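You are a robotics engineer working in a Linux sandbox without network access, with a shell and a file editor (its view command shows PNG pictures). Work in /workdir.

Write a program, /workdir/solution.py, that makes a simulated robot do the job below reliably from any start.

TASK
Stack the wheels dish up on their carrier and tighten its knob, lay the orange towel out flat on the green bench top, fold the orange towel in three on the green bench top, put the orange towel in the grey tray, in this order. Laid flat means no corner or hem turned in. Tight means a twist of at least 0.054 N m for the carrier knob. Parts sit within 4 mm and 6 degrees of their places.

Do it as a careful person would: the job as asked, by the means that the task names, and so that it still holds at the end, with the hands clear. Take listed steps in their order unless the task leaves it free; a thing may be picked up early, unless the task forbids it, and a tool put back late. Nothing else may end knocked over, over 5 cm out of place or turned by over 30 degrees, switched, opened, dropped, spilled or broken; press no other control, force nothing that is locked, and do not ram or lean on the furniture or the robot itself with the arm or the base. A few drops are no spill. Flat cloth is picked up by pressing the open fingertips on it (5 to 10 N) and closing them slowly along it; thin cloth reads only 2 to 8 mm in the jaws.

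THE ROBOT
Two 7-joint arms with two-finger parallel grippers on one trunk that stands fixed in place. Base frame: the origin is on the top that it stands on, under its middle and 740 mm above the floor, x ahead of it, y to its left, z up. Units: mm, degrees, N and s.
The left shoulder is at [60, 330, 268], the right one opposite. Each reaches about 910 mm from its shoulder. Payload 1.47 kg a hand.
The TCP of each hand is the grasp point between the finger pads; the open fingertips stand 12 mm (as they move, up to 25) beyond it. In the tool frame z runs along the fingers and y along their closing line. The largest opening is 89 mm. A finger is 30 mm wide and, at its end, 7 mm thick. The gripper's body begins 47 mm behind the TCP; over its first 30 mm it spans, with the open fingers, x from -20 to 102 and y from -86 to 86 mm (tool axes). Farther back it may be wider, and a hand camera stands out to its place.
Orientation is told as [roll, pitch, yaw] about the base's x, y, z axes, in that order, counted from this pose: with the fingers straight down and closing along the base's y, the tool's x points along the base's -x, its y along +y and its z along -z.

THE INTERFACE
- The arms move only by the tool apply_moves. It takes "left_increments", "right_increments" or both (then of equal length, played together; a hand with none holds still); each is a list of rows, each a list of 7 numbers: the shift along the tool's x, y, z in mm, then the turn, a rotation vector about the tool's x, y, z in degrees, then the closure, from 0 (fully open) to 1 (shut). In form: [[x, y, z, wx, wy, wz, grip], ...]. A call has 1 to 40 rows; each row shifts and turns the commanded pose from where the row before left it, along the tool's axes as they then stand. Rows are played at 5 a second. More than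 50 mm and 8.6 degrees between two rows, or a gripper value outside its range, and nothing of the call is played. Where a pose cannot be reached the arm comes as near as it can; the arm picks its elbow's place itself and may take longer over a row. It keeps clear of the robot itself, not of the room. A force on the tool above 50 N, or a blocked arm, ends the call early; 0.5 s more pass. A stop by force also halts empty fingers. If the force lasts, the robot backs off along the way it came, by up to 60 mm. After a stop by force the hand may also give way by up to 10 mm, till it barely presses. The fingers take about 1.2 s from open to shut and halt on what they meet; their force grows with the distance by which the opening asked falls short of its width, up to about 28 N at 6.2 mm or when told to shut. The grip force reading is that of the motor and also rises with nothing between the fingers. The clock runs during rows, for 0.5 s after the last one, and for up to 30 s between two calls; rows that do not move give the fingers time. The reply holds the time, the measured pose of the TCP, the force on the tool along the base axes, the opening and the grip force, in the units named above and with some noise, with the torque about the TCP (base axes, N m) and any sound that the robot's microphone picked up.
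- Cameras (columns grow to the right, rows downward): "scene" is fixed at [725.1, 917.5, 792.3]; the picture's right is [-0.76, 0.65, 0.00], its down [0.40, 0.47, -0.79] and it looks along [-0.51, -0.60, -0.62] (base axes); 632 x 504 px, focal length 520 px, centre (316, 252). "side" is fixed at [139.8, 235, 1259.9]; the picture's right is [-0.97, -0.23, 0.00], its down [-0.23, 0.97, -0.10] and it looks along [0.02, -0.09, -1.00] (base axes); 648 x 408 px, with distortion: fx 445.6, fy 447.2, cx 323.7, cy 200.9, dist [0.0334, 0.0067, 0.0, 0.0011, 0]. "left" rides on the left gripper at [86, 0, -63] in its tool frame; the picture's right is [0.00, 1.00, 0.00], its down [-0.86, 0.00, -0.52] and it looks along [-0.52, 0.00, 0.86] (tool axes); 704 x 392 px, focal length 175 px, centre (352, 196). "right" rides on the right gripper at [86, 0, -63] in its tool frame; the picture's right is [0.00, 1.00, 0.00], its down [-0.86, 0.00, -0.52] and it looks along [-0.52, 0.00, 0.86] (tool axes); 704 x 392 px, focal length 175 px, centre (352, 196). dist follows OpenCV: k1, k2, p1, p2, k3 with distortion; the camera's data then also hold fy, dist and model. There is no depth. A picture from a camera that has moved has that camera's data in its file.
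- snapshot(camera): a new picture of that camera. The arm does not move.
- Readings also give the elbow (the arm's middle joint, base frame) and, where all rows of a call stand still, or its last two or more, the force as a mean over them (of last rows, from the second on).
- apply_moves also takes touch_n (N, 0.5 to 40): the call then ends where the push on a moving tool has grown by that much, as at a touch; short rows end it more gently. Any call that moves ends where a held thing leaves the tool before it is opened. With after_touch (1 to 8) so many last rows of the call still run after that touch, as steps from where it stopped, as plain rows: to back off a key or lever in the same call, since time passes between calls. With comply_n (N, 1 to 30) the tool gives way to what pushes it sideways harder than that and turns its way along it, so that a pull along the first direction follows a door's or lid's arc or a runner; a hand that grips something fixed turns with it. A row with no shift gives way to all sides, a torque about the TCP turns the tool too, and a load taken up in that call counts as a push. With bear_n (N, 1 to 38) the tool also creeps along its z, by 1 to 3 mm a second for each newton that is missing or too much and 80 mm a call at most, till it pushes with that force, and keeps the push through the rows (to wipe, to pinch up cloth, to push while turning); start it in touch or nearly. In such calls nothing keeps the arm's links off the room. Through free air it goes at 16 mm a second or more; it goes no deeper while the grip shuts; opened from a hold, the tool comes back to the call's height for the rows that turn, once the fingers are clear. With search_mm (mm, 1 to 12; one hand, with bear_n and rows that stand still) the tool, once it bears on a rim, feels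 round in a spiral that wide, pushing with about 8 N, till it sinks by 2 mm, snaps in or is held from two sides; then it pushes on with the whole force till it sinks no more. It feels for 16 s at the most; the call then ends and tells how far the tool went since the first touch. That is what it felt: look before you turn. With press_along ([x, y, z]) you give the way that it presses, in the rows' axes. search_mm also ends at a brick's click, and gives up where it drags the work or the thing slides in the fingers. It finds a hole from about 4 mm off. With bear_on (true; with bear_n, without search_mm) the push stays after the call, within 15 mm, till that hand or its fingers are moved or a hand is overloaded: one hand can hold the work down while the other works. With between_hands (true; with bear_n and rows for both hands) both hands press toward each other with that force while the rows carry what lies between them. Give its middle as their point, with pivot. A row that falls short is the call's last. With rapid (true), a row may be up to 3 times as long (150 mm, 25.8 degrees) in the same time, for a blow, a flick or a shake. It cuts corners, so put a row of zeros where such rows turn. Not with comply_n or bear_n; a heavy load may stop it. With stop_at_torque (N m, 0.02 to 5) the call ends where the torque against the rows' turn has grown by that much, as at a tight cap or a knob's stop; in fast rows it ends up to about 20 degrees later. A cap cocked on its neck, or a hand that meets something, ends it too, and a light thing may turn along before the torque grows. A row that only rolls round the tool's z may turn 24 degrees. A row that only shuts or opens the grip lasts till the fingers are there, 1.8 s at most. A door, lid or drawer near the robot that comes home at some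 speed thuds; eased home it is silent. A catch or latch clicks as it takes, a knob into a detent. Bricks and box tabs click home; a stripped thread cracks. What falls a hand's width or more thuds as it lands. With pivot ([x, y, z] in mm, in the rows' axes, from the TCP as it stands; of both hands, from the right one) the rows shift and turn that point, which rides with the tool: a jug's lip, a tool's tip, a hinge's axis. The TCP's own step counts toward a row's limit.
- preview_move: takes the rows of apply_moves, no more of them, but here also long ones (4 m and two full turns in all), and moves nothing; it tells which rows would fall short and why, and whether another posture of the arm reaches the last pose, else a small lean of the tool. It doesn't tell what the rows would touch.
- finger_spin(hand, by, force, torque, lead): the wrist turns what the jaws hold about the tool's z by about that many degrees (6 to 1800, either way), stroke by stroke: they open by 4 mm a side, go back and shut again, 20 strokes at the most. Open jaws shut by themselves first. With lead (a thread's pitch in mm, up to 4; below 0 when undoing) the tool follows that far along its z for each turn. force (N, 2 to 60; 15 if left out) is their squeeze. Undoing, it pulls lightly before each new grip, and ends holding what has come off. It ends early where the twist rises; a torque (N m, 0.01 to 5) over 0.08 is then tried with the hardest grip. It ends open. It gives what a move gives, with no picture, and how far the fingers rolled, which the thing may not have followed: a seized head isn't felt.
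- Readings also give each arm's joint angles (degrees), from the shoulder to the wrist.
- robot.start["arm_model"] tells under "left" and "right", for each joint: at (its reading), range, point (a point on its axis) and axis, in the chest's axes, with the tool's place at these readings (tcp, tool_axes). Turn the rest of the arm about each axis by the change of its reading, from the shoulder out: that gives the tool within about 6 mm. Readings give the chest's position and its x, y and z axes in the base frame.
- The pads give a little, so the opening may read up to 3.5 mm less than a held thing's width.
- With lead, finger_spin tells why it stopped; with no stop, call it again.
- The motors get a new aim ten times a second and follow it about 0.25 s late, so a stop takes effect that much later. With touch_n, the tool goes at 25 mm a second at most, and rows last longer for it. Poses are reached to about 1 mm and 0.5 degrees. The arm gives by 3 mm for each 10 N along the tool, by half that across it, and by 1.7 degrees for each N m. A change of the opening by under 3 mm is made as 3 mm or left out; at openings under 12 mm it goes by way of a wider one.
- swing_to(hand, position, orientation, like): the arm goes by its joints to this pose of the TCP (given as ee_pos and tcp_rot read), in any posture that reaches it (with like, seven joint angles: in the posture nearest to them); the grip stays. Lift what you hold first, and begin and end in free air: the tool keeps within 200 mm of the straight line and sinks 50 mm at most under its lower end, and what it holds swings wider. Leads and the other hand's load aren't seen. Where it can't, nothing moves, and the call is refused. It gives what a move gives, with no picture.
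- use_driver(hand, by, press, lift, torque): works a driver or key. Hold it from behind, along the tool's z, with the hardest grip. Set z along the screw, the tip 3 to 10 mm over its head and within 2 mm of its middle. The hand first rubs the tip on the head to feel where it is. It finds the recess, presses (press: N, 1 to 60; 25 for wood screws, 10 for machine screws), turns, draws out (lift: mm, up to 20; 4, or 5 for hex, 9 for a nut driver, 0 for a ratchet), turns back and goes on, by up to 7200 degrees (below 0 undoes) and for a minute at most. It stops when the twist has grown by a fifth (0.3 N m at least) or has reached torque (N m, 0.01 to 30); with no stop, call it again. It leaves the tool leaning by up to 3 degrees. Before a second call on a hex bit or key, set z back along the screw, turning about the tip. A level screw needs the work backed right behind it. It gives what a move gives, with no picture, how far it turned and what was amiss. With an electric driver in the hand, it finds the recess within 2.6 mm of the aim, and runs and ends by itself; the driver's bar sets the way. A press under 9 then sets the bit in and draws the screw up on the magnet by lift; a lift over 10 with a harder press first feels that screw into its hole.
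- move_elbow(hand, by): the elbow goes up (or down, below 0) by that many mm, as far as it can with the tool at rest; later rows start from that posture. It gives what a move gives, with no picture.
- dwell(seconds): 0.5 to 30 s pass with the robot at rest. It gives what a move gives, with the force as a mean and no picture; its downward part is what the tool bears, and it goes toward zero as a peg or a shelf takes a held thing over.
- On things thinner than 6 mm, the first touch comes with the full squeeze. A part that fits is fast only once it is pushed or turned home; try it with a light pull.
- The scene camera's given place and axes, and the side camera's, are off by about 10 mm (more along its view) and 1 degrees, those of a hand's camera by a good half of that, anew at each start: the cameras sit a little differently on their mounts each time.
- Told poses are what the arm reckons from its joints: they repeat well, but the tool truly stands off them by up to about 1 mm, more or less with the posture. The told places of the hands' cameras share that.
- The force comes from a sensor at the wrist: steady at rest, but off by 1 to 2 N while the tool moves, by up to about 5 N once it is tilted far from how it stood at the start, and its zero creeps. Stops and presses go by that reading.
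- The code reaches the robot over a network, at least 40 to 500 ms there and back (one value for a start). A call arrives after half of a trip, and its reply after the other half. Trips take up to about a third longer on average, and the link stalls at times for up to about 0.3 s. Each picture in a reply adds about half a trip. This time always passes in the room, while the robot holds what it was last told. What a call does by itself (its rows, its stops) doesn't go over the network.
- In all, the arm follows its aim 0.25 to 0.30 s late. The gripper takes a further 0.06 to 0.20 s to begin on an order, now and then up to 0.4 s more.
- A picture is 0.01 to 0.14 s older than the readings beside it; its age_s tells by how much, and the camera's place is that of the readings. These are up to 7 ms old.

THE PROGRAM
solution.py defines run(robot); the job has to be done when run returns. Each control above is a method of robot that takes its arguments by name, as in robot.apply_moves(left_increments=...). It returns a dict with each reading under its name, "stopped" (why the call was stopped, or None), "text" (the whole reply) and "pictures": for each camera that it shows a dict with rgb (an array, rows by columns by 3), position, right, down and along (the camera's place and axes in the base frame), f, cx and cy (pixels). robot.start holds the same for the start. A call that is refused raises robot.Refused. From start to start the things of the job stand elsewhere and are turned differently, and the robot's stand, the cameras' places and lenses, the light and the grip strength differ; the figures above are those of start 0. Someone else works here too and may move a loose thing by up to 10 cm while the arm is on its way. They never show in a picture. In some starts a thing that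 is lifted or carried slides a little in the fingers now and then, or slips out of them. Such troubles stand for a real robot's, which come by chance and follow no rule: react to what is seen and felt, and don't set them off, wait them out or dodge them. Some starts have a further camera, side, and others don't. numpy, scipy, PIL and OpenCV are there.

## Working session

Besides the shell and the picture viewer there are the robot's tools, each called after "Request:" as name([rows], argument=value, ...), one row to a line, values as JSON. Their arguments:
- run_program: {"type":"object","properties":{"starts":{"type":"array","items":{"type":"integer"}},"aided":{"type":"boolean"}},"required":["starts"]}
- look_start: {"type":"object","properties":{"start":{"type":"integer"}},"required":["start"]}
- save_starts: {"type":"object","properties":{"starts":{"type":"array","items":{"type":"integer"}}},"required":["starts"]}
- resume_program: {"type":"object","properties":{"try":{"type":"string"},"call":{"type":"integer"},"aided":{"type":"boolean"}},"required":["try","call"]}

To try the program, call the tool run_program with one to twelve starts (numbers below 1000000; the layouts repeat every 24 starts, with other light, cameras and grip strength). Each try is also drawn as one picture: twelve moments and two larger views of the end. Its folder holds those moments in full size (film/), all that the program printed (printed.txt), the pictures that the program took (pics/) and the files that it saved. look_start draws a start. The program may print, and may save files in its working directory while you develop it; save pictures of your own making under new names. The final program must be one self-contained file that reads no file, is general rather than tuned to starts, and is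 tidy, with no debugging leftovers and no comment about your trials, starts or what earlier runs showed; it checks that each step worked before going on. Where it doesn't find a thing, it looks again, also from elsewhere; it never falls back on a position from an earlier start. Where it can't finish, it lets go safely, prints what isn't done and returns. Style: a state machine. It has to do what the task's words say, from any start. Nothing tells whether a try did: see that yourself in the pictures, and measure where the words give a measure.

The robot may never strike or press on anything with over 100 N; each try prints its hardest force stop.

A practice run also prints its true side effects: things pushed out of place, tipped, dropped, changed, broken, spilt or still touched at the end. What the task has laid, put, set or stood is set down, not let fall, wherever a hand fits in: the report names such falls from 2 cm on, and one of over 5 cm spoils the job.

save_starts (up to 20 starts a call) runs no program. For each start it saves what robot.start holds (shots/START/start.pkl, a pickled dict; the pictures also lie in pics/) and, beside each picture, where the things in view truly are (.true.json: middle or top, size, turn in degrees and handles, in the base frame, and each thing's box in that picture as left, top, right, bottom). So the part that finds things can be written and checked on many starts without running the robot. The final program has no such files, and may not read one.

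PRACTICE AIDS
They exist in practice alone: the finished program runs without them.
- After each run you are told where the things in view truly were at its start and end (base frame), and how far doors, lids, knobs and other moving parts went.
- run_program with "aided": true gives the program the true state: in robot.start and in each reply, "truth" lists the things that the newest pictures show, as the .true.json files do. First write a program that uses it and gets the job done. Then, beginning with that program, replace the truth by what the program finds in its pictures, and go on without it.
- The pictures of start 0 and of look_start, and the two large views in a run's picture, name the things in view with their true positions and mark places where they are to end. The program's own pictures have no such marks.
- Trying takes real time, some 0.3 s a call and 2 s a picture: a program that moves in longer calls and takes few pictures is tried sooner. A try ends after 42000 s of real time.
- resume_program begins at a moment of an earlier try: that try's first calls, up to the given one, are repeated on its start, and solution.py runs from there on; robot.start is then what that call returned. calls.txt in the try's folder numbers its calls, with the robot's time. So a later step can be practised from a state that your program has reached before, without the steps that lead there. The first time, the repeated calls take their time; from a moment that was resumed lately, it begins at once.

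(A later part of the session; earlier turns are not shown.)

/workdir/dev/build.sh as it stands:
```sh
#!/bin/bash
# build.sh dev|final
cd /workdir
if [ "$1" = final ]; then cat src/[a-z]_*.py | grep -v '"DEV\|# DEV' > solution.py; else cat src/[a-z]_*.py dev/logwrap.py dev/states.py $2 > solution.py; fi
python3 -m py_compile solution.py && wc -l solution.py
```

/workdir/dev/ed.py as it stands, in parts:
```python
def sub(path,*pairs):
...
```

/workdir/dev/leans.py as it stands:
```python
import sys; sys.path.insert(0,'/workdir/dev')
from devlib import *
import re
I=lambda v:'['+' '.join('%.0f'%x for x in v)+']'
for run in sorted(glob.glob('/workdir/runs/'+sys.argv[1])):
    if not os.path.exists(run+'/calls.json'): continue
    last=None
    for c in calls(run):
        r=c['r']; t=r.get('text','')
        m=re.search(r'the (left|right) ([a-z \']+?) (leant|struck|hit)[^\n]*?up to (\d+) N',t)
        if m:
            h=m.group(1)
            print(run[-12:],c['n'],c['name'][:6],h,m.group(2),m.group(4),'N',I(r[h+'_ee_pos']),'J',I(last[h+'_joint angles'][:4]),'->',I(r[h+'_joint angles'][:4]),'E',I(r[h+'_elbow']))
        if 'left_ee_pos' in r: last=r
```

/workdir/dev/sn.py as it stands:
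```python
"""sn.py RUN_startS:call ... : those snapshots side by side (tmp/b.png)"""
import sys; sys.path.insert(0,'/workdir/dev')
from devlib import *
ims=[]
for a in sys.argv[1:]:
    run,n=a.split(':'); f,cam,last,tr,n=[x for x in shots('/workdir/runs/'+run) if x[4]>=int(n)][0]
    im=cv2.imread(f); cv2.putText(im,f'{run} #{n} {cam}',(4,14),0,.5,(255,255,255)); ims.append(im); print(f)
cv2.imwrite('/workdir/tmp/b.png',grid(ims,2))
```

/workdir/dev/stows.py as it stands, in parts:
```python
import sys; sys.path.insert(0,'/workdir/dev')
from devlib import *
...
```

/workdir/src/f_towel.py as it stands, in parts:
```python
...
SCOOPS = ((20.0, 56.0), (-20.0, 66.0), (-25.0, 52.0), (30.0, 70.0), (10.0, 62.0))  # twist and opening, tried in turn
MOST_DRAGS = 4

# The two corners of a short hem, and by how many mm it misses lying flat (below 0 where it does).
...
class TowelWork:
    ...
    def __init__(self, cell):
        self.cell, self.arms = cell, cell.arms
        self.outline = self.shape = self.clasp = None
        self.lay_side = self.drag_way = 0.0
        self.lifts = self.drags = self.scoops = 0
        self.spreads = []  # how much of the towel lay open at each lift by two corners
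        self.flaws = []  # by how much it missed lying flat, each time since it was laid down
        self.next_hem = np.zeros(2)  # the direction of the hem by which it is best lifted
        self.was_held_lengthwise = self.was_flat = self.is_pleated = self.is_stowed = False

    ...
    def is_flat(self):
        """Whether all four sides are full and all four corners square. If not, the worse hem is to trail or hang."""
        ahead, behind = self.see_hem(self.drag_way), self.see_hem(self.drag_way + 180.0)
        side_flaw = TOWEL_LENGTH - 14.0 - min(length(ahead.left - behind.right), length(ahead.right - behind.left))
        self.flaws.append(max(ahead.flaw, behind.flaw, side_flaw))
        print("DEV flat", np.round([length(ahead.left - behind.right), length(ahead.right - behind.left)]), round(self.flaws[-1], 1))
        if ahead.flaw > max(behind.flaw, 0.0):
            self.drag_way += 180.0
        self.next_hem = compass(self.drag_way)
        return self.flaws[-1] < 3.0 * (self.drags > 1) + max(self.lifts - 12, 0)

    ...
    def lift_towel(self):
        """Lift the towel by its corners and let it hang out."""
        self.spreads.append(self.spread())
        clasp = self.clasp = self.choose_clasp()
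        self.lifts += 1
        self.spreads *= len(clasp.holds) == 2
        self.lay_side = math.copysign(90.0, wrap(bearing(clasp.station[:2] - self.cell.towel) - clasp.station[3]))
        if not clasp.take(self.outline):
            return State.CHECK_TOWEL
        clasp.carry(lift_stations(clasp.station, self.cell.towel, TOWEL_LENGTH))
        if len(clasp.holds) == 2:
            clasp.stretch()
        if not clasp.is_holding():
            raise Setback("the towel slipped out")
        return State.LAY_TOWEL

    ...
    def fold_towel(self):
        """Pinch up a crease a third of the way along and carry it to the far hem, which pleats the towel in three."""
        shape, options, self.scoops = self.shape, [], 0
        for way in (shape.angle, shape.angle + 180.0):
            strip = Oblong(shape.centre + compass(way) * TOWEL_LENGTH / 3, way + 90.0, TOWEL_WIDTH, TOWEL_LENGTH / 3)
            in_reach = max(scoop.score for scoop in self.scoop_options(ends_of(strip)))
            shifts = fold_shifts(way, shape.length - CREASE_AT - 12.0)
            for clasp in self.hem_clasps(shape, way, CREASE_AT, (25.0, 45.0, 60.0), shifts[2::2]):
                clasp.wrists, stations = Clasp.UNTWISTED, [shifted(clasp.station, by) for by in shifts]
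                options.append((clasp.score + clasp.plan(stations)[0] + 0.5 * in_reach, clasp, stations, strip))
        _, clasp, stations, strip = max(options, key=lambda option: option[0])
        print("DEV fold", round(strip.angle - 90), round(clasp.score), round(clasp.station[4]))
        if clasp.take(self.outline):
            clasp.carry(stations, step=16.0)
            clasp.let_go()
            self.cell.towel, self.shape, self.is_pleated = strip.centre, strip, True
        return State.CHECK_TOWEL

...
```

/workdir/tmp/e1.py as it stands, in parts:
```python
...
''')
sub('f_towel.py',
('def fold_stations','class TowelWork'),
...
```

```bash
cd /workdir; R=$(ls runs | tail -1); grep "^X\|Trace\|Error\|DEV side\|DEV hem\|DEV flat" runs/$R/log.txt | cut -c1-150
```

```text
DEV side same 145
DEV hem 325 [ -6.  -7.   4.  -7. -49.]
DEV hem 505 [-17.  -7.  -3.  -3. -47.]
DEV flat [315. 332.] 26.7
X laid 395 [245. 310. 255. 330.] [472.0, 174.0, 11.0] 16.0 0.95
DEV hem 505 [-16.  -7.  -4.  -3. -88.]
DEV hem 685 [-11.  -7.   4.  -7. -29.]
DEV flat [336. 321.] 20.9
X dragged 409 [247. 319. 255. 337.] [510.0, 150.0, 11.0] 16.0 0.97
X before 416 [247. 319. 255. 337.] [510.0, 150.0, 11.0] 16.0 0.97
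X [514. 152.] 0.0 {'left': array([498.64530962, 149.55759073,  24.25863987,  99.36916762,
X True
X poked 423 [248. 321. 254. 336.] [535.0, 154.0, 10.0] 16.0 0.97
DEV hem 506 [-16.  -7.  -5.  -4. -90.]
DEV hem 686 [-12.  -7.   2.  -7.  -4.]
DEV flat [335. 324.] 17.6
X end 432 [248. 321. 254. 336.] [535.0, 154.0, 10.0] 16.0 0.97
```

```bash
cd /workdir; python3 dev/sn.py 030_start124:410 030_start124:418 030_start124:422 030_start124:428
```

```text
/workdir/runs/030_start124/pics/470_left.png
/workdir/runs/030_start124/pics/473_left.png
/workdir/runs/030_start124/pics/477_left.png
/workdir/runs/030_start124/pics/484_right.png
```

View /workdir/tmp/b.png

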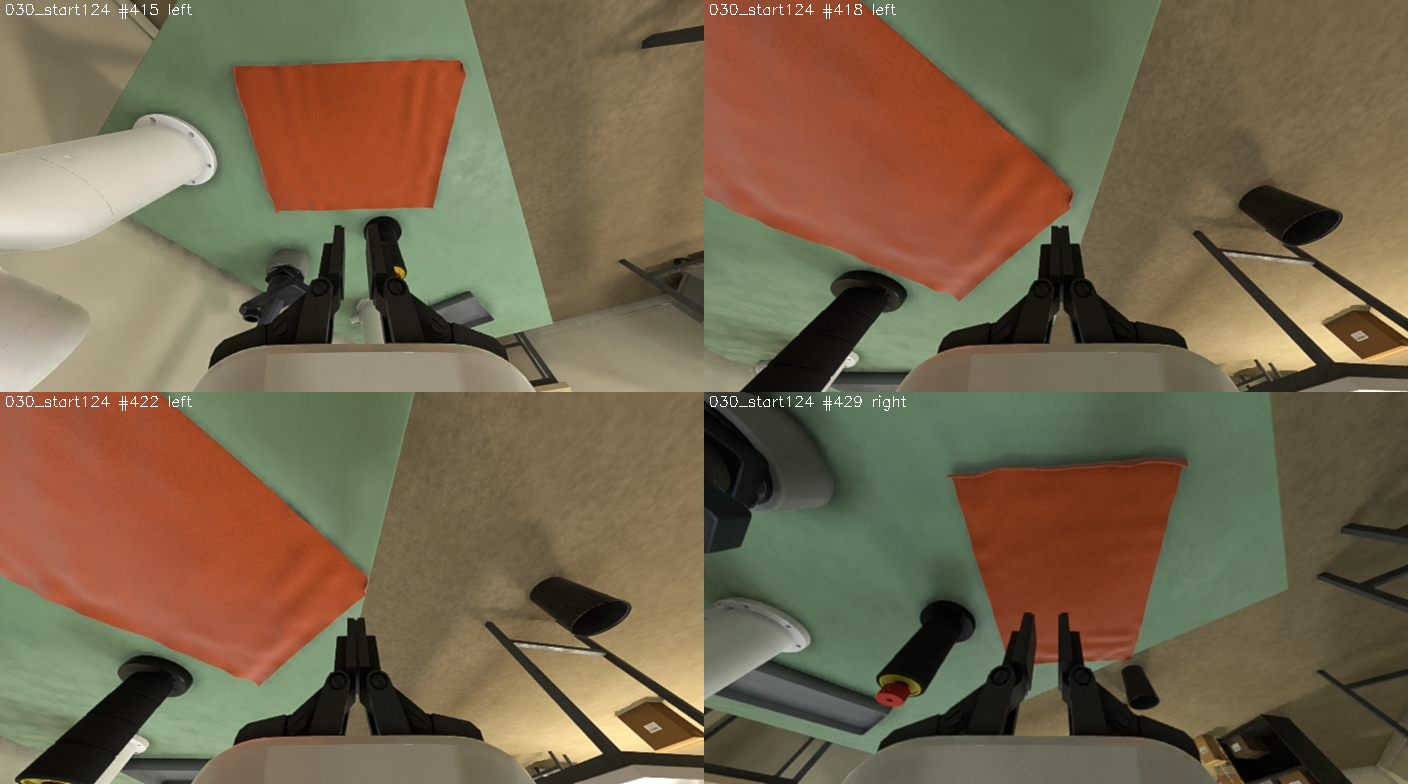

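```bash
cd /workdir; grep -n "self.lifts" src/*.py dev/*.py | head; python3 - <<'E'
import sys; sys.path.insert(0,'/workdir/dev')
from ed import sub
sub('f_towel.py','''        self.lifts = self.drags = self.scoops = 0
''','''        self.drags = self.scoops = 0
        self.patience = 12  # for further lifts; each leaves creases, so beyond it a small flaw is the lesser evil
''',
'''3.0 * (self.drags > 1) + max(self.lifts - 12, 0)''','''FLAT_WITHIN * (self.drags > 1) - min(self.patience, 0)''',
'''        self.lifts += 1
''','''        self.patience -= 5 if self.flaws and self.flaws[-1] < 11.0 else 1
''',
'''MOST_DRAGS = 4
''','''MOST_DRAGS, FLAT_WITHIN = 4, 3.0
''',
'''        shape, options, self.scoops = self.shape, [], 0
''','''        shape, options, self.scoops, self.was_flat = self.shape, [], 0, self.flaws[-1] < FLAT_WITHIN
''')
E
sed -i '/# DEV$/{/TIME_LIMIT/d}' src/z_run.py; cat dev/dryall.sh; dev/build.sh dev
```

```text
src/f_towel.py:56:        self.lifts = self.drags = self.scoops = 0
src/f_towel.py:111:        return self.flaws[-1] < 3.0 * (self.drags > 1) + max(self.lifts - 12, 0)
src/f_towel.py:261:        self.lifts += 1
dev/x8.py:54:    if s is State.LIFT_TOWEL and _S.pop('folded',0): _S['cycle']+=1; _S['since']=_min(); self.lifts=0; self.cell.missed_pinches=[]
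#!/bin/bash
cd /workdir
(timeout 550 python3 dev/dry.py q 0 1 2 3 4 5 6 7 8 9 > tmp/d1.txt 2>&1 &  timeout 550 python3 dev/dry.py q 10 11 12 13 14 15 16 17 18 19 > tmp/d2.txt 2>&1; wait); cat tmp/d1.txt tmp/d2.txt | sed 's/_TOWEL//g' | cut -c1-260
2402 solution.py
```

Request:
run_program(starts=[192,193,194,195,196,197,198,199,200,201,202,203], aided=true)

```text
start 192: the program ran to its end; ended at 1861 s after 718 calls; force stops 0; side effects: none; picture: runs/031_start192/film.png
truly, at the start (base frame, mm): wheel carrier middle [357.0, 259.0, 64.0], turned -33.0 degrees; dish wheel middle [477.0, 326.0, 13.0], turned -72.0 degrees; dish wheel middle [444.0, 480.0, 13.0], turned -39.0 degrees; dish wheel middle [180.0, 527.0, 13.0], turned -99.0 degrees; dish wheel middle [217.0, 365.0, 13.0], turned -43.0 degrees; carrier knob middle [368.0, 480.0, 9.0], turned 125.0 degrees; orange towel middle [328.0, -2.0, 16.0], its own corners [[314.0, -66.0, 1.0], [235.0, -38.0, 1.0], [436.0, 109.0, 1.0], [444.0, -60.0, 22.0]], 34% lying open; green bench top top [180.0, 80.0, 0.0], turned 90.0 degrees; grey tray top [319.0, -248.0, 4.0], turned 117.0 degrees; grey tray middle [319.0, -248.0, 13.0], turned 117.0 degrees
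truly, at the end (base frame, mm): wheel carrier middle [355.0, 260.0, 64.0], turned -55.0 degrees; dish wheel middle [355.0, 260.0, 27.0], turned -108.0 degrees; dish wheel middle [356.0, 260.0, 105.0], turned -60.0 degrees; dish wheel middle [356.0, 259.0, 79.0], turned -119.0 degrees; dish wheel middle [356.0, 260.0, 53.0], turned -64.0 degrees; carrier knob middle [355.0, 260.0, 126.0], turned -93.0 degrees; orange towel middle [319.0, -266.0, 11.0], its own corners [[447.0, -284.0, 5.0], [220.0, -361.0, 7.0], [218.0, -266.0, 5.0], [432.0, -186.0, 13.0]], 34% lying open; green bench top top [180.0, 80.0, 0.0], turned 90.0 degrees; grey tray top [319.0, -248.0, 4.0], turned 117.0 degrees

start 193: the program ran to its end; ended at 1234 s after 600 calls; force stops 0; side effects: none; picture: runs/031_start193/film.png
truly, at the start (base frame, mm): wheel carrier middle [231.0, -99.0, 64.0], turned -47.0 degrees; dish wheel middle [333.0, 155.0, 13.0], turned 85.0 degrees; dish wheel middle [434.0, 123.0, 13.0], turned -82.0 degrees; dish wheel middle [215.0, 229.0, 13.0], turned -97.0 degrees; dish wheel middle [295.0, 25.0, 13.0], turned 66.0 degrees; carrier knob middle [103.0, 29.0, 9.0], turned -46.0 degrees; orange towel middle [263.0, -284.0, 16.0], its own corners [[250.0, -377.0, 1.0], [194.0, -308.0, 1.0], [409.0, -216.0, 1.0], [299.0, -373.0, 1.0]], 32% lying open; green bench top top [180.0, -220.0, 0.0], turned 90.0 degrees; grey tray top [206.0, -526.0, 4.0], turned 98.0 degrees; grey tray middle [206.0, -526.0, 13.0], turned 98.0 degrees
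truly, at the end (base frame, mm): wheel carrier middle [231.0, -99.0, 64.0], turned -48.0 degrees; dish wheel middle [232.0, -98.0, 53.0], turned 88.0 degrees; dish wheel middle [232.0, -99.0, 79.0], turned -82.0 degrees; dish wheel middle [231.0, -98.0, 105.0], turned -97.0 degrees; dish wheel middle [231.0, -98.0, 27.0], turned 65.0 degrees; carrier knob middle [231.0, -99.0, 126.0], turned 54.0 degrees; orange towel middle [215.0, -524.0, 9.0], its own corners [[89.0, -473.0, 17.0], [332.0, -464.0, 14.0], [299.0, -558.0, 9.0], [89.0, -590.0, 5.0]], 33% lying open; green bench top top [180.0, -220.0, 0.0], turned 90.0 degrees; grey tray top [207.0, -526.0, 4.0], turned 98.0 degrees; grey tray middle [207.0, -526.0, 13.0], turned 98.0 degrees

start 194: the program ran to its end; ended at 532 s after 270 calls; force stops 0; side effects: none; picture: runs/031_start194/film.png
truly, at the start (base frame, mm): wheel carrier middle [387.0, -47.0, 64.0], turned 82.0 degrees; dish wheel middle [108.0, -89.0, 13.0], turned -41.0 degrees; dish wheel middle [446.0, 171.0, 13.0], turned -5.0 degrees; dish wheel middle [131.0, 227.0, 13.0], turned -3.0 degrees; dish wheel middle [239.0, 14.0, 13.0], turned -43.0 degrees; carrier knob middle [147.0, 54.0, 9.0], turned 6.0 degrees; orange towel middle [294.0, -280.0, 18.0], its own corners [[283.0, -377.0, 1.0], [204.0, -323.0, 1.0], [411.0, -152.0, 1.0], [433.0, -330.0, 1.0]], 37% lying open; green bench top top [180.0, -220.0, 0.0], turned 90.0 degrees; grey tray top [219.0, -614.0, 4.0], turned 71.0 degrees; grey tray middle [219.0, -614.0, 13.0], turned 71.0 degrees
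truly, at the end (base frame, mm): wheel carrier middle [387.0, -47.0, 64.0], turned 76.0 degrees; dish wheel middle [388.0, -47.0, 79.0], turned -47.0 degrees; dish wheel middle [388.0, -48.0, 53.0], turned -10.0 degrees; dish wheel middle [388.0, -47.0, 105.0], turned -9.0 degrees; dish wheel middle [388.0, -47.0, 27.0], turned -82.0 degrees; carrier knob middle [387.0, -47.0, 126.0], turned -78.0 degrees; orange towel middle [234.0, -628.0, 9.0], its own corners [[334.0, -690.0, 14.0], [114.0, -650.0, 9.0], [122.0, -549.0, 5.0], [333.0, -622.0, 5.0]], 36% lying open; green bench top top [180.0, -220.0, 0.0], turned 90.0 degrees; grey tray top [219.0, -614.0, 4.0], turned 71.0 degrees; grey tray middle [219.0, -614.0, 13.0], turned 71.0 degrees

start 195: the program ran to its end; ended at 591 s after 255 calls; force stops 0; side effects: none; picture: runs/031_start195/film.png
truly, at the start (base frame, mm): wheel carrier middle [136.0, 75.0, 64.0], turned 125.0 degrees; dish wheel middle [290.0, -54.0, 13.0], turned -165.0 degrees; dish wheel middle [440.0, 162.0, 13.0], turned 128.0 degrees; dish wheel middle [336.0, 91.0, 13.0], turned -127.0 degrees; dish wheel middle [218.0, 235.0, 13.0], turned -35.0 degrees; carrier knob middle [103.0, -84.0, 9.0], turned 60.0 degrees; orange towel middle [332.0, -292.0, 14.0], its own corners [[269.0, -350.0, 1.0], [234.0, -283.0, 1.0], [490.0, -277.0, 3.0], [382.0, -424.0, 1.0]], 42% lying open; green bench top top [180.0, -220.0, 0.0], turned 90.0 degrees; grey tray top [286.0, -557.0, 4.0], turned 69.0 degrees; grey tray middle [286.0, -557.0, 13.0], turned 69.0 degrees
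truly, at the end (base frame, mm): wheel carrier middle [135.0, 75.0, 64.0], turned 106.0 degrees; dish wheel middle [134.0, 75.0, 79.0], turned -169.0 degrees; dish wheel middle [134.0, 75.0, 105.0], turned 109.0 degrees; dish wheel middle [134.0, 75.0, 53.0], turned -147.0 degrees; dish wheel middle [135.0, 75.0, 27.0], turned -39.0 degrees; carrier knob middle [135.0, 75.0, 126.0], turned -157.0 degrees; orange towel middle [310.0, -557.0, 8.0], its own corners [[385.0, -658.0, 7.0], [184.0, -565.0, 26.0], [204.0, -465.0, 5.0], [444.0, -553.0, 5.0]], 34% lying open; green bench top top [180.0, -220.0, 0.0], turned 90.0 degrees; grey tray top [309.0, -563.0, 4.0], turned 70.0 degrees; grey tray middle [309.0, -563.0, 13.0], turned 70.0 degrees

start 196: the program ran to its end; ended at 2422 s after 1131 calls; force stops 1, the hardest at 67 N; side effects: none; picture: runs/031_start196/film.png
truly, at the start (base frame, mm): wheel carrier middle [255.0, -54.0, 64.0], turned 163.0 degrees; dish wheel middle [375.0, -88.0, 13.0], turned 176.0 degrees; dish wheel middle [414.0, 238.0, 13.0], turned 67.0 degrees; dish wheel middle [114.0, -20.0, 13.0], turned 115.0 degrees; dish wheel middle [382.0, 45.0, 13.0], turned 124.0 degrees; carrier knob middle [497.0, 39.0, 9.0], turned 114.0 degrees; orange towel middle [309.0, -283.0, 18.0], its own corners [[263.0, -345.0, 1.0], [210.0, -261.0, 1.0], [409.0, -270.0, 1.0], [319.0, -315.0, 6.0]], 30% lying open; green bench top top [180.0, -220.0, 0.0], turned 90.0 degrees; grey tray top [194.0, -545.0, 4.0], turned 95.0 degrees; grey tray middle [194.0, -545.0, 13.0], turned 95.0 degrees
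truly, at the end (base frame, mm): wheel carrier middle [255.0, -53.0, 64.0], turned 148.0 degrees; dish wheel middle [255.0, -54.0, 27.0], turned 161.0 degrees; dish wheel middle [255.0, -53.0, 79.0], turned 44.0 degrees; dish wheel middle [254.0, -53.0, 105.0], turned 100.0 degrees; dish wheel middle [254.0, -53.0, 53.0], turned 90.0 degrees; carrier knob middle [255.0, -53.0, 126.0], turned 171.0 degrees; orange towel middle [292.0, 157.0, 2.0], its own corners [[71.0, 153.0, 1.0], [231.0, 322.0, 6.0], [506.0, 160.0, 8.0], [360.0, -46.0, 3.0]], 99% lying open; green bench top top [180.0, -220.0, 0.0], turned 90.0 degrees; grey tray top [194.0, -545.0, 4.0], turned 95.0 degrees; grey tray middle [194.0, -545.0, 13.0], turned 95.0 degrees

start 197: the program ran to its end; ended at 618 s after 303 calls; force stops 0; side effects: none; picture: runs/031_start197/film.png
truly, at the start (base frame, mm): wheel carrier middle [421.0, 409.0, 64.0], turned -72.0 degrees; dish wheel middle [337.0, 256.0, 13.0], turned 129.0 degrees; dish wheel middle [221.0, 279.0, 13.0], turned 64.0 degrees; dish wheel middle [182.0, 510.0, 13.0], turned 72.0 degrees; dish wheel middle [312.0, 375.0, 13.0], turned -167.0 degrees; carrier knob middle [88.0, 449.0, 9.0], turned -161.0 degrees; orange towel middle [314.0, 24.0, 16.0], its own corners [[259.0, -72.0, 1.0], [225.0, 41.0, 1.0], [433.0, 25.0, 2.0], [372.0, -93.0, 12.0]], 36% lying open; green bench top top [180.0, 80.0, 0.0], turned 90.0 degrees; grey tray top [326.0, -213.0, 4.0], turned 78.0 degrees; grey tray middle [326.0, -213.0, 13.0], turned 78.0 degrees
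truly, at the end (base frame, mm): wheel carrier middle [421.0, 410.0, 64.0], turned -82.0 degrees; dish wheel middle [421.0, 410.0, 27.0], turned 118.0 degrees; dish wheel middle [421.0, 410.0, 105.0], turned 56.0 degrees; dish wheel middle [421.0, 409.0, 79.0], turned 64.0 degrees; dish wheel middle [421.0, 410.0, 53.0], turned -178.0 degrees; carrier knob middle [421.0, 410.0, 126.0], turned 95.0 degrees; orange towel middle [334.0, -216.0, 9.0], its own corners [[437.0, -290.0, 5.0], [197.0, -227.0, 5.0], [232.0, -125.0, 18.0], [466.0, -199.0, 15.0]], 33% lying open; green bench top top [180.0, 80.0, 0.0], turned 90.0 degrees; grey tray top [341.0, -220.0, 4.0], turned 78.0 degrees

start 198: the program ran to its end; ended at 697 s after 328 calls; force stops 0; side effects: none; picture: runs/031_start198/film.png
truly, at the start (base frame, mm): wheel carrier middle [316.0, -64.0, 64.0], turned 119.0 degrees; dish wheel middle [203.0, -95.0, 13.0], turned -18.0 degrees; dish wheel middle [483.0, 16.0, 13.0], turned -170.0 degrees; dish wheel middle [454.0, 152.0, 13.0], turned 39.0 degrees; dish wheel middle [293.0, 79.0, 13.0], turned 39.0 degrees; carrier knob middle [249.0, 165.0, 9.0], turned -73.0 degrees; orange towel middle [316.0, -301.0, 17.0], its own corners [[248.0, -391.0, 1.0], [211.0, -280.0, 1.0], [451.0, -271.0, 3.0], [395.0, -421.0, 1.0]], 40% lying open; green bench top top [180.0, -220.0, 0.0], turned 90.0 degrees; grey tray top [223.0, -555.0, 4.0], turned 104.0 degrees; grey tray middle [223.0, -555.0, 13.0], turned 104.0 degrees
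truly, at the end (base frame, mm): wheel carrier middle [315.0, -65.0, 64.0], turned 112.0 degrees; dish wheel middle [316.0, -65.0, 27.0], turned -25.0 degrees; dish wheel middle [316.0, -65.0, 79.0], turned -177.0 degrees; dish wheel middle [316.0, -65.0, 105.0], turned 32.0 degrees; dish wheel middle [316.0, -65.0, 53.0], turned 31.0 degrees; carrier knob middle [315.0, -65.0, 126.0], turned -166.0 degrees; orange towel middle [231.0, -552.0, 8.0], its own corners [[101.0, -541.0, 23.0], [324.0, -465.0, 8.0], [365.0, -553.0, 5.0], [131.0, -612.0, 5.0]], 37% lying open; green bench top top [180.0, -220.0, 0.0], turned 90.0 degrees; grey tray top [223.0, -555.0, 4.0], turned 104.0 degrees; grey tray middle [223.0, -555.0, 13.0], turned 104.0 degrees

start 199: the program ran to its end; ended at 1589 s after 661 calls; force stops 0; side effects: none; picture: runs/031_start199/film.png
truly, at the start (base frame, mm): wheel carrier middle [419.0, 278.0, 64.0], turned 156.0 degrees; dish wheel middle [319.0, 76.0, 13.0], turned 172.0 degrees; dish wheel middle [163.0, 77.0, 13.0], turned 6.0 degrees; dish wheel middle [258.0, 315.0, 13.0], turned -42.0 degrees; dish wheel middle [229.0, 216.0, 13.0], turned 127.0 degrees; carrier knob middle [441.0, 116.0, 9.0], turned 95.0 degrees; orange towel middle [344.0, -176.0, 13.0], its own corners [[296.0, -246.0, 1.0], [262.0, -158.0, 1.0], [496.0, -143.0, 4.0], [399.0, -209.0, 9.0]], 38% lying open; green bench top top [180.0, -120.0, 0.0], turned 90.0 degrees; grey tray top [315.0, -448.0, 4.0], turned 116.0 degrees; grey tray middle [315.0, -448.0, 13.0], turned 116.0 degrees
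truly, at the end (base frame, mm): wheel carrier middle [455.0, 356.0, 64.0], turned -32.0 degrees; dish wheel middle [455.0, 355.0, 79.0], turned -1.0 degrees; dish wheel middle [455.0, 355.0, 105.0], turned 178.0 degrees; dish wheel middle [455.0, 355.0, 27.0], turned 130.0 degrees; dish wheel middle [455.0, 355.0, 53.0], turned -61.0 degrees; carrier knob middle [455.0, 356.0, 126.0], turned -38.0 degrees; orange towel middle [317.0, -455.0, 10.0], its own corners [[179.0, -457.0, 18.0], [387.0, -361.0, 5.0], [446.0, -448.0, 5.0], [220.0, -551.0, 5.0]], 35% lying open; green bench top top [180.0, -120.0, 0.0], turned 90.0 degrees; grey tray top [317.0, -447.0, 4.0], turned 116.0 degrees; grey tray middle [317.0, -447.0, 13.0], turned 116.0 degrees

start 200: the program ran to its end; ended at 546 s after 275 calls; force stops 0; side effects: none; picture: runs/031_start200/film.png
truly, at the start (base frame, mm): wheel carrier middle [385.0, 269.0, 64.0], turned 102.0 degrees; dish wheel middle [173.0, 243.0, 13.0], turned -146.0 degrees; dish wheel middle [397.0, 411.0, 13.0], turned -78.0 degrees; dish wheel middle [203.0, 357.0, 13.0], turned 71.0 degrees; dish wheel middle [274.0, 103.0, 13.0], turned -97.0 degrees; carrier knob middle [153.0, 171.0, 9.0], turned -180.0 degrees; orange towel middle [339.0, -73.0, 14.0], its own corners [[258.0, -155.0, 4.0], [234.0, -62.0, 1.0], [480.0, -51.0, 1.0], [414.0, -189.0, 1.0]], 43% lying open; green bench top top [180.0, -20.0, 0.0], turned 90.0 degrees; grey tray top [332.0, -366.0, 4.0], turned 82.0 degrees; grey tray middle [332.0, -366.0, 13.0], turned 82.0 degrees
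truly, at the end (base frame, mm): wheel carrier middle [385.0, 269.0, 64.0], turned 100.0 degrees; dish wheel middle [385.0, 268.0, 105.0], turned -148.0 degrees; dish wheel middle [385.0, 268.0, 27.0], turned -81.0 degrees; dish wheel middle [385.0, 270.0, 79.0], turned 69.0 degrees; dish wheel middle [385.0, 269.0, 53.0], turned -99.0 degrees; carrier knob middle [385.0, 269.0, 126.0], turned 89.0 degrees; orange towel middle [333.0, -378.0, 9.0], its own corners [[439.0, -461.0, 20.0], [203.0, -396.0, 20.0], [240.0, -299.0, 5.0], [465.0, -399.0, 5.0]], 35% lying open; green bench top top [180.0, -20.0, 0.0], turned 90.0 degrees; grey tray top [332.0, -366.0, 4.0], turned 82.0 degrees; grey tray middle [332.0, -366.0, 13.0], turned 82.0 degrees

start 201: the program ran to its end; ended at 874 s after 483 calls; force stops 0; side effects: none; picture: runs/031_start201/film.png
truly, at the start (base frame, mm): wheel carrier middle [344.0, 340.0, 64.0], turned -38.0 degrees; dish wheel middle [314.0, 104.0, 13.0], turned -18.0 degrees; dish wheel middle [501.0, 162.0, 13.0], turned -23.0 degrees; dish wheel middle [461.0, 73.0, 13.0], turned 79.0 degrees; dish wheel middle [215.0, 207.0, 13.0], turned 64.0 degrees; carrier knob middle [248.0, 19.0, 9.0], turned 81.0 degrees; orange towel middle [301.0, -174.0, 16.0], its own corners [[257.0, -247.0, 1.0], [229.0, -150.0, 1.0], [427.0, -162.0, 1.0], [375.0, -291.0, 1.0]], 37% lying open; green bench top top [180.0, -120.0, 0.0], turned 90.0 degrees; grey tray top [303.0, -460.0, 4.0], turned 77.0 degrees
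truly, at the end (base frame, mm): wheel carrier middle [344.0, 339.0, 64.0], turned -52.0 degrees; dish wheel middle [344.0, 339.0, 53.0], turned -33.0 degrees; dish wheel middle [345.0, 339.0, 27.0], turned -37.0 degrees; dish wheel middle [344.0, 339.0, 79.0], turned 66.0 degrees; dish wheel middle [345.0, 339.0, 105.0], turned 115.0 degrees; carrier knob middle [344.0, 339.0, 126.0], turned 101.0 degrees; orange towel middle [282.0, -460.0, 11.0], its own corners [[379.0, -542.0, 16.0], [165.0, -449.0, 5.0], [176.0, -388.0, 5.0], [414.0, -431.0, 5.0]], 30% lying open; green bench top top [180.0, -120.0, 0.0], turned 90.0 degrees; grey tray top [303.0, -460.0, 4.0], turned 77.0 degrees; grey tray middle [303.0, -460.0, 13.0], turned 77.0 degrees

start 202: the program ran to its end; ended at 1510 s after 550 calls; force stops 0; side effects: none; picture: runs/031_start202/film.png
truly, at the start (base frame, mm): wheel carrier middle [314.0, -74.0, 64.0], turned 18.0 degrees; dish wheel middle [460.0, -14.0, 13.0], turned -151.0 degrees; dish wheel middle [161.0, 174.0, 13.0], turned -10.0 degrees; dish wheel middle [311.0, 78.0, 13.0], turned -50.0 degrees; dish wheel middle [83.0, 80.0, 13.0], turned 122.0 degrees; carrier knob middle [406.0, 182.0, 9.0], turned -40.0 degrees; orange towel middle [340.0, -302.0, 17.0], its own corners [[316.0, -372.0, 1.0], [247.0, -277.0, 1.0], [495.0, -272.0, 1.0], [403.0, -429.0, 14.0]], 36% lying open; green bench top top [180.0, -220.0, 0.0], turned 90.0 degrees; grey tray top [308.0, -615.0, 4.0], turned 111.0 degrees; grey tray middle [308.0, -615.0, 13.0], turned 111.0 degrees
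truly, at the end (base frame, mm): wheel carrier middle [313.0, -75.0, 64.0], turned 16.0 degrees; dish wheel middle [312.0, -75.0, 53.0], turned -152.0 degrees; dish wheel middle [313.0, -75.0, 79.0], turned -11.0 degrees; dish wheel middle [312.0, -74.0, 27.0], turned -52.0 degrees; dish wheel middle [312.0, -75.0, 105.0], turned 121.0 degrees; carrier knob middle [313.0, -75.0, 126.0], turned 43.0 degrees; orange towel middle [371.0, -606.0, 11.0], its own corners [[238.0, -590.0, 5.0], [488.0, -554.0, 5.0], [503.0, -610.0, 23.0], [290.0, -688.0, 36.0]], 33% lying open; green bench top top [180.0, -220.0, 0.0], turned 90.0 degrees; grey tray top [354.0, -612.0, 4.0], turned 113.0 degrees; grey tray middle [354.0, -612.0, 13.0], turned 113.0 degrees

start 203: the program ran to its end; ended at 2355 s after 990 calls; force stops 0; side effects: none; picture: runs/031_start203/film.png
truly, at the start (base frame, mm): wheel carrier middle [249.0, 117.0, 64.0], turned 16.0 degrees; dish wheel middle [402.0, -63.0, 13.0], turned -66.0 degrees; dish wheel middle [501.0, -50.0, 13.0], turned -68.0 degrees; dish wheel middle [407.0, 137.0, 13.0], turned -153.0 degrees; dish wheel middle [153.0, -79.0, 13.0], turned -120.0 degrees; carrier knob middle [401.0, 17.0, 9.0], turned 52.0 degrees; orange towel middle [350.0, -312.0, 13.0], its own corners [[299.0, -372.0, 1.0], [263.0, -274.0, 1.0], [523.0, -273.0, 1.0], [393.0, -444.0, 1.0]], 44% lying open; green bench top top [180.0, -220.0, 0.0], turned 90.0 degrees; grey tray top [220.0, -606.0, 4.0], turned 68.0 degrees; grey tray middle [220.0, -606.0, 13.0], turned 68.0 degrees
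truly, at the end (base frame, mm): wheel carrier middle [249.0, 115.0, 64.0], turned -13.0 degrees; dish wheel middle [249.0, 114.0, 79.0], turned -96.0 degrees; dish wheel middle [249.0, 115.0, 105.0], turned -97.0 degrees; dish wheel middle [249.0, 115.0, 27.0], turned 178.0 degrees; dish wheel middle [249.0, 114.0, 53.0], turned -173.0 degrees; carrier knob middle [249.0, 115.0, 126.0], turned 79.0 degrees; orange towel middle [220.0, -144.0, 9.0], its own corners [[400.0, -232.0, 1.0], [271.0, -267.0, 15.0], [35.0, -93.0, 5.0], [214.0, -31.0, 15.0]], 68% lying open; green bench top top [180.0, -220.0, 0.0], turned 90.0 degrees; grey tray top [220.0, -606.0, 4.0], turned 68.0 degrees; grey tray middle [220.0, -606.0, 13.0], turned 68.0 degrees
```

```bash
cd /workdir; python3 dev/tale.py 031 192 193 194 195 196 197 198 199 200 201 202 203 | cut -c1-2500; python3 dev/leans.py '031*' | tail; for s in 192 193 194 195 196 197 198 199 200 201 202 203; do tail -1 runs/031_start$s/log.txt; done
```

```text
192 @362.2 34 |#177 s270 80 |#194 s220 {LAY_TOWEL: stopped in row 5 (left hand): the held thing left the tool;} s0 34 |#217 s195 44 |#240 one s0 54 |#250 {LIFT_TOWEL: the towel slipped out} s0 35 |#273 s158 33 |#297 one s0 49 |#309 s260 64 |#326 {LIFT_TOWEL: the towel slipped out} s0 55 |#341 s124 72 |#360 s273 88 (21) |#377 s197 83 |#400 miss 83 |#413 s215 90 (29) d30 91 (25) |#457 s238 93 (30) d45 94 (16) d35 94 (14) |#534 s233 88 (37) d45 93 (14) d45 94 (10) |#591 s226 93 (14) d45 95 (9) FOLD#651 32 258x123 SC#662 w9.9 31 256x123 SC#675 w12.4 32 256x128 SC#686 w12.1 31 253x130 SC#697 w5.9 w5.3 STOW#706 266x134 34 {Not done: lay the towel out flat}
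193 @263.6 31 |#156 s226 79 |#179 s242 83 |#192 s234 83 |#208 s223 97 (8) d30 99 (9) d15 99 (7) d20 99 (8) d35 99 (6) |#298 s222 95 (12) d15 98 (6) d15 97 (7) d20 98 (7) d20 99 (6) |#399 s230 96 (11) d15 99 (6) d20 99 (13) d25 100 (6) d30 98 (6) |#497 s229 97 (10) d15 99 (6) FOLD#535 33 263x120 SC#546 w11.9 33 262x119 SC#562 w9.5 32 260x118 SC#574 w6.8 w6.5 STOW#583 262x129 33 {Not done: lay the towel out flat}
194 @287.0 36 |#156 s212 95 (2) d45 97 (-2) FOLD#212 34 272x125 SC#225 w5.6 w4.8 33 257x124 SC#239 w11.6 32 257x125 SC#249 w8.4 w7.6 STOW#258 265x133 35 {The job is done.}
195 @303.8 42 |#155 s187 80 |#169 s220 96 (-1) d45 97 (-4) FOLD#202 33 262x119 SC#216 w6.8 w6.5 STOW#230 263x127 33 {The job is done.}
196 {BRING_OVER_ROD: stopped in row 9 (left hand): the held thing left the } @347.4 31 |#187 s175 67 |#206 s233 94 (23) d45 96 (15) d15 96 (16) |#254 s232 96 (14) d25 98 (10) |#290 s230 94 (19) d25 97 (15) |#333 s228 96 (16) d20 97 (9) d30 97 (9) d45 98 (6) d35 98 (8) |#430 s229 94 (18) d35 97 (10) d35 98 (7) d25 99 (6) d25 99 (6) |#521 s226 93 (16) d15 95 (9) d25 98 (9) FOLD#580 33 269x118 SC#596 w5.3 w5.3 {SCOOP_TOWEL: a layer of the towel slipped out} 16 143x132 |#621 one s0 29 |#644 s261 41 |#666 s230 95 (28) d30 96 (26) |#713 s233 94 (30) d40 96 (20) d30 97 (21) |#761 s227 94 (30) d25 96 (23) d20 97 (21) |#810 s225 94 (34) d30 96 (24) d20 97 (21) |#859 s228 94 (31) d20 95 (24) d25 96 (23) |#915 s236 94 (28) d30 96 (23) |#951 s226 94 (29) d20 96 (24) |#992 s228 94 (26) d25 96 (23) |#1040 onemiss 96 (25) |#1053 s216 92 (26) d20 94 (24) |#1095 s222 94 (32) d25 {Not done: lay the towel out flat, fold the towel in three, put the tow}
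197 @309.4 37 |#164 s181 89 (21) d45 92 (21) |#202 s226 94 (5) d45 97 (-3) FOLD#237 32 258x119 SC#255 w6.5 w4.8 32 259x118 SC#277 w6.8 w6.8 STOW#291 260x122 33 {The job is done.}
198 @368.3 39 |#202 s196 90 (17) d45 93 (22) |#250 s238 94 (9) d45 98 (-2) FOLD#288 34 259x125 SC#303 w7.7 w7.3 STOW#315 264x136 36 {The job is done.}
199 {BRING_OVER_ROD: stopped in row 4 (left hand): the held thing left the } {BRING_OVER_ROD: stopped in row 5 (left hand): the held thing left the } @428.3 37 |#210 s204 66 |#226 s120 67 |#243 miss 70 |#256 s267 84 |#272 s221 88 (6) d45 90 (5) d45 91 (4) d45 91 (4) d45 91 (4) |#355 s222 95 (12) d45 97 (3) d25 97 (2) FOLD#403 32 265x118 SC#417 w7.3 w6.8 STOW#430 269x159 38 38 269x159 |#449 s277 56 |#475 one s0 43 |#488 43 |#493 s127 44 |#508 one s0 49 |#519 s300 40 |#541 s135 77 |#558 s189 84 |#576 s278 88 (47) |#594 s200 87 (43) d45 94 (10) FOLD#626 34 262x129 SC#636 w6.8 w6.8 STOW#648 264x134 35 {Not done: lay the towel out flat}
200 @278.8 43 |#162 s176 88 (45) d45 91 (43) |#195 s242 96 (10) d45 99 (-4) FOLD#231 33 262x119 SC#241 w10.2 32 262x118 SC#255 w7.0 w7.0 STOW#264 260x138 36 {The job is done.}
201 {BRING_OVER_ROD: stopped in row 12 (left hand): the held thing left the} @423.4 38 |#241 s198 89 (17) d45 92 (23) |#282 s229 97 (10) d45 98 (0) d45 98 (-2) FOLD#336 33 262x119 SC#346 w4.8 32 261x118 SC#359 w10.0 31 257x120 SC#371 w8.8 30 256x121 SC#381 w4.0 31 258x120 SC#392 w4.4 30 248x124 SC#404 w5.2 30 249x124 SC#417 w5.2 28 248x124 SC#429 w5.6 w5.2 30 253x120 SC#441 w5.2 28 247x119 SC#453 w6.4 w6.4 STOW#464 256x128 31 {The job is done.}
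202 @323.5 36 |#148 {LIFT_TOWEL: stopped in row 5 (left hand): the held thing left the tool} s0 65 |#163 s120 55 |#201 s225 96 (7) d45 97 (-1) FOLD#265 47 261x238 |#277 one s0 44 |#290 s253 71 |#316 s234 {LAY_TOWEL: there is no room for the elbow} 30 |#351 s327 44 |#371 one s0 35 |#385 s265 81 |#400 miss 81 |#408 s296 82 |#421 s312 92 (11) |#439 s218 92 (23) d45 96 (3) FOLD#476 33 265x118 SC#497 w7.6 w7.1 STOW#510 {CHECK_TRAY: the tray is not where it was} 34 268x129 SC#531 w6.7 w6.3 STOW#539 tray-moved 264x125 33 {Not done: lay the towel out flat}
203 {BRING_OVER_ROD: stopped in row 13 (left hand): the held thing left the} @339.9 42 |#172 s189 95 (11) d25 95 (11) |#221 s228 96 (12) d45 98 (2) d45 98 (1) FOLD#293 35 275x125 SC#305 w6.8 w5.1 34 270x132 SC#323 w5.1 33 268x122 SC#335 w4.8 33 265x124 SC#347 w9.7 32 265x133 SC#358 w6.5 w4.8 28 238x152 |#370 s220 54 |#399 one s0 44 |#410 s237 47 |#447 s209 {LAY_TOWEL: there is no room for the elbow} 69 |#479 s245 66 |#505 s236 94 (47) d45 95 (30) d45 96 (24) |#581 s228 94 (40) d45 94 (34) |#625 s233 tray-moved 90 (58) d45 tray-moved 91 (54) |#675 s307 82 |#688 {LIFT_TOWEL: the towel slipped out} s0 39 |#705 one s0 36 |#729 s153 {LAY_TOWEL: an arm fell short} 26 |#753 {LIFT_TOWEL: there is no clear way for the arm} 26 |#756 one {LIFT_TOWEL: an arm fell short with the towel} 16 |#787 {LIFT_TOWEL: the right arm fell short of its goal} 17 |#804 {LIFT_TOWEL: an arm fell short} {SURVEY: stopped in row 13 (left hand): the force on the tool changed b} {SURVEY: stopped in row 3 (left hand): the force on the tool changed by} 17 |#833 one {LIFT_TOWEL: an arm fell short} 20 |#855 s308 42 |#870 s176 40 |#891 s166 40 |#915 one s0 38 |#927 s348 32 |#943 s280 73 |#957 s103 68 {Not done: lay the towel out flat, fold the towel in three, put the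 tow}
031_start196 1064 apply_ left upper arm 4 N [498 148 29] J [-9 -32 18 118] -> [12 20 10 128] E [205 289 525]
Not done: lay the towel out flat
Not done: lay the towel out flat
The job is done.
The job is done.
Not done: lay the towel out flat, fold the towel in three, put the towel in the tray
The job is done.
The job is done.
Not done: lay the towel out flat
The job is done.
The job is done.
Not done: lay the towel out flat
Not done: lay the towel out flat, fold the towel in three, put the towel in the tray
```

```bash
cd /workdir; python3 dev/tuck.py 031 192 193 196 199:700 202:560 203:700 | cut -c1-1500; cat dev/tops2.py | head -30
```

```text
192 [0.34] | L3x [0_141,1_46] | L23 [0.35] | Lx2 [0.44] | L2 [0.56] | Lx0 [0.37] | L32 [0.35] | L0 [0.51] | Lxx [0.66] | L23 [0.56] | Lx2 [0.72] | Lx2 [1^44,2_32,3_24] | L01 [0^59,1^57] | L32 [0^76,1^52,2_14] | L32 [0_24,1^35,2_13,3_44] d32 [0_22,1^35,3^42] | L01 [0_24,1^20,2_14,3_28] d32 [0_16,1^21,3_25] d32 [0_15,1^21,2_11,3_23] | L32 [1^14,2_45,3_40] d01 [1^12,2_26,3^12] d32 [1^14,2_21] | L01 [1^14,2_24] d32 [2_24]
193 [0.32] | L2x [0.79] | L2x [0_49,1_48,2^16,3^109] | L2x [0_47,1_54,2^12,3^84] | L10 [1_33] d23 [1_27] d10 [1_20] d10 [1_21] d23 [1_21] | L23 [1_23,2_17,3_13] d10 [1_23] d10 [1_22] d23 [1_20] d10 [1_19] | L23 [0_11,1_28,2_13] d10 [1_21] d10 [1_21] d23 [1_19] d10 [1_19] | L23 [1_28,2_15] d10 [1_20]
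196 [0.3] | Lxx [0.67] | L10 [0_13,1_43] d23 [1_34] d10 [1_27] | L23 [1_30] d10 [1_26] | L23 [1_32,3_12] d10 [1_26] | L23 [1_27] d10 [1_23] d10 [1_23] d23 [1_24] d10 [1_23] | L23 [1_28,3_12] d10 [1_24] d23 [1_24] d10 [1_22] d23 [1_23] | L23 [1_28,3_13] d10 [1_23] d10 [1_23]
199 [0.38] | L2x [0.66] | L1x [0.69] | L21 [0.71] | Lxx [1_66,2_17] | L32 [2_14,3^23] d01 [2_15,3_22] d32 [2_14,3_17] d01 [2_16,3_18] d32 [2_16,3_18] | L01 [0_11] d32 [ok] d32 [ok] [0.38] | Lxx [0.58] | L0 [0.44] [0.44] | L3x [0.45] | L0 [0.51] | Lx2 [0.42] | L13 [0.75] | L32 [0_38,2_45,3^102] | L03 [0_46,1_11,2_15,3^66] | L10 [0_47,1_44,3^46] d23 [0^14,1_22,3_33]
202 [0.36] | L23 [0.66] | Lx3 [0.57] | L23 [ok] d10 [ok] [0.5] | L0 [0.46] | L03 [0.72] | L2x [0.32] | L10 [0.46] | Lx [0.36] | L21 [1_29,2_116,3^56] | Lx0 [1_16,2_123,3^75] | L30 [0_30,1^14,3^67] | L21 [1_19,3^26] | L10 [1_30,3^25] d23 [3^16]
203 [0.44] | L23 [2^13,3_25] d10 [2^14,3_25] | L10 [0_23] d23 [ok] d23 [ok] [0.3] | Lx3 [0.56] | Lx [0.44] | L0x [0.48] | L32 [0.7] | L3x [0.67] | L01 [2_45,3^73] d01 [1_22,2_27,3^56] d32 [2_19,3^55] | L01 [2_36,3^71] d01 [2_39,3^73] | L01 [0_35,2_33,3^70] d01 [0^43,2_20,3^61] | L30 [0_43,2_24,3_73] | L10
"""tops2.py RUN_startS[:first[:count]] ...: rectified first look of each CHECK_TOWEL with the pinches that follow"""
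import sys,re; sys.path.insert(0,'/workdir/dev')
from devlib import *
S=load(); R=int(os.environ.get('R',215)); K=float(os.environ.get('K',1.5)); ims=[]
for a in sys.argv[1:]:
    name,*rest=a.split(':'); run='/workdir/runs/'+name; F,N=(list(map(int,rest))+[0,99][len(rest):])
    L=open(run+'/log.txt').read().split('\n'); SH=shots(run); M=[(i,m[1],int(m[2])) for i,l in enumerate(L) for m in [re.match(r'DEV ([A-Z_]+) (\d+) ',l)] if m]+[(len(L),'END',10**6)]*2
    for k in [k for k,m in enumerate(M) if m[1] in('CHECK_TOWEL','CHECK_TRAY')][F:][:N]:
        outs=[l for l in L[M[k][0]:M[k+1][0]] if l.startswith('DEV outline')]
        if not outs: continue
        c=np.array([float(x) for x in re.findall(r'-?\d+\.?',outs[-1])][:2]); sh=[s for s in SH if M[k][2]<s[4]<=M[k+1][2]]
        f,cam,last,tr,n=[s for s in sh if s[2][s[1]+'_ee_pos'][2]>200][-1]; v=S.View(pic(f)); g=S.level_grid(c-R,c+R,K,2.0)
        im=np.dstack([v.sample(v.picture['rgb'][...,q],g,0) for q in (2,1,0)]).astype(np.uint8); im=np.ascontiguousarray(im.transpose(1,0,2)[::-1,::-1])
        P=lambda p:(int((R-(p[1]-c[1]))/K),int((R-(p[0]-c[0]))/K)); t=[x for x in tr or [] if x['name']=='orange towel']
        pin=next((m for m in L[M[k+1][0]:M[k+2][0]] if m.startswith('DEV pinch')),'')
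        for p in [[float(x) for x in a.split(',')] for a in re.findall(r'array\(\[(.*?)\]',pin)]: d=17*S.compass(p[3]+90); cv2.line(im,P(p[:2]+d),P(p[:2]-d),(255,255,255))
        for q,p in enumerate(t[0]['own_corners'] if t else []): cv2.putText(im,str(q),(P(p)[0]-3,P(p)[1]+3),0,.35,(0,0,0))
        cv2.putText(im,name.split('start')[1]+f' #{n}'+(f" {t[0]['lies_open']} z{t[0]['top_z']:.0f}" if t else '')+' '+M[k+1][1][:4],(4,14),0,.5,(255,255,255)); ims.append(im)
cv2.imwrite('/workdir/tmp/a.png',grid(ims,int(os.environ.get('C',6))))
```

```bash
cd /workdir; python3 dev/tops2.py 031_start192:0:24
```

```text
(no output)
```

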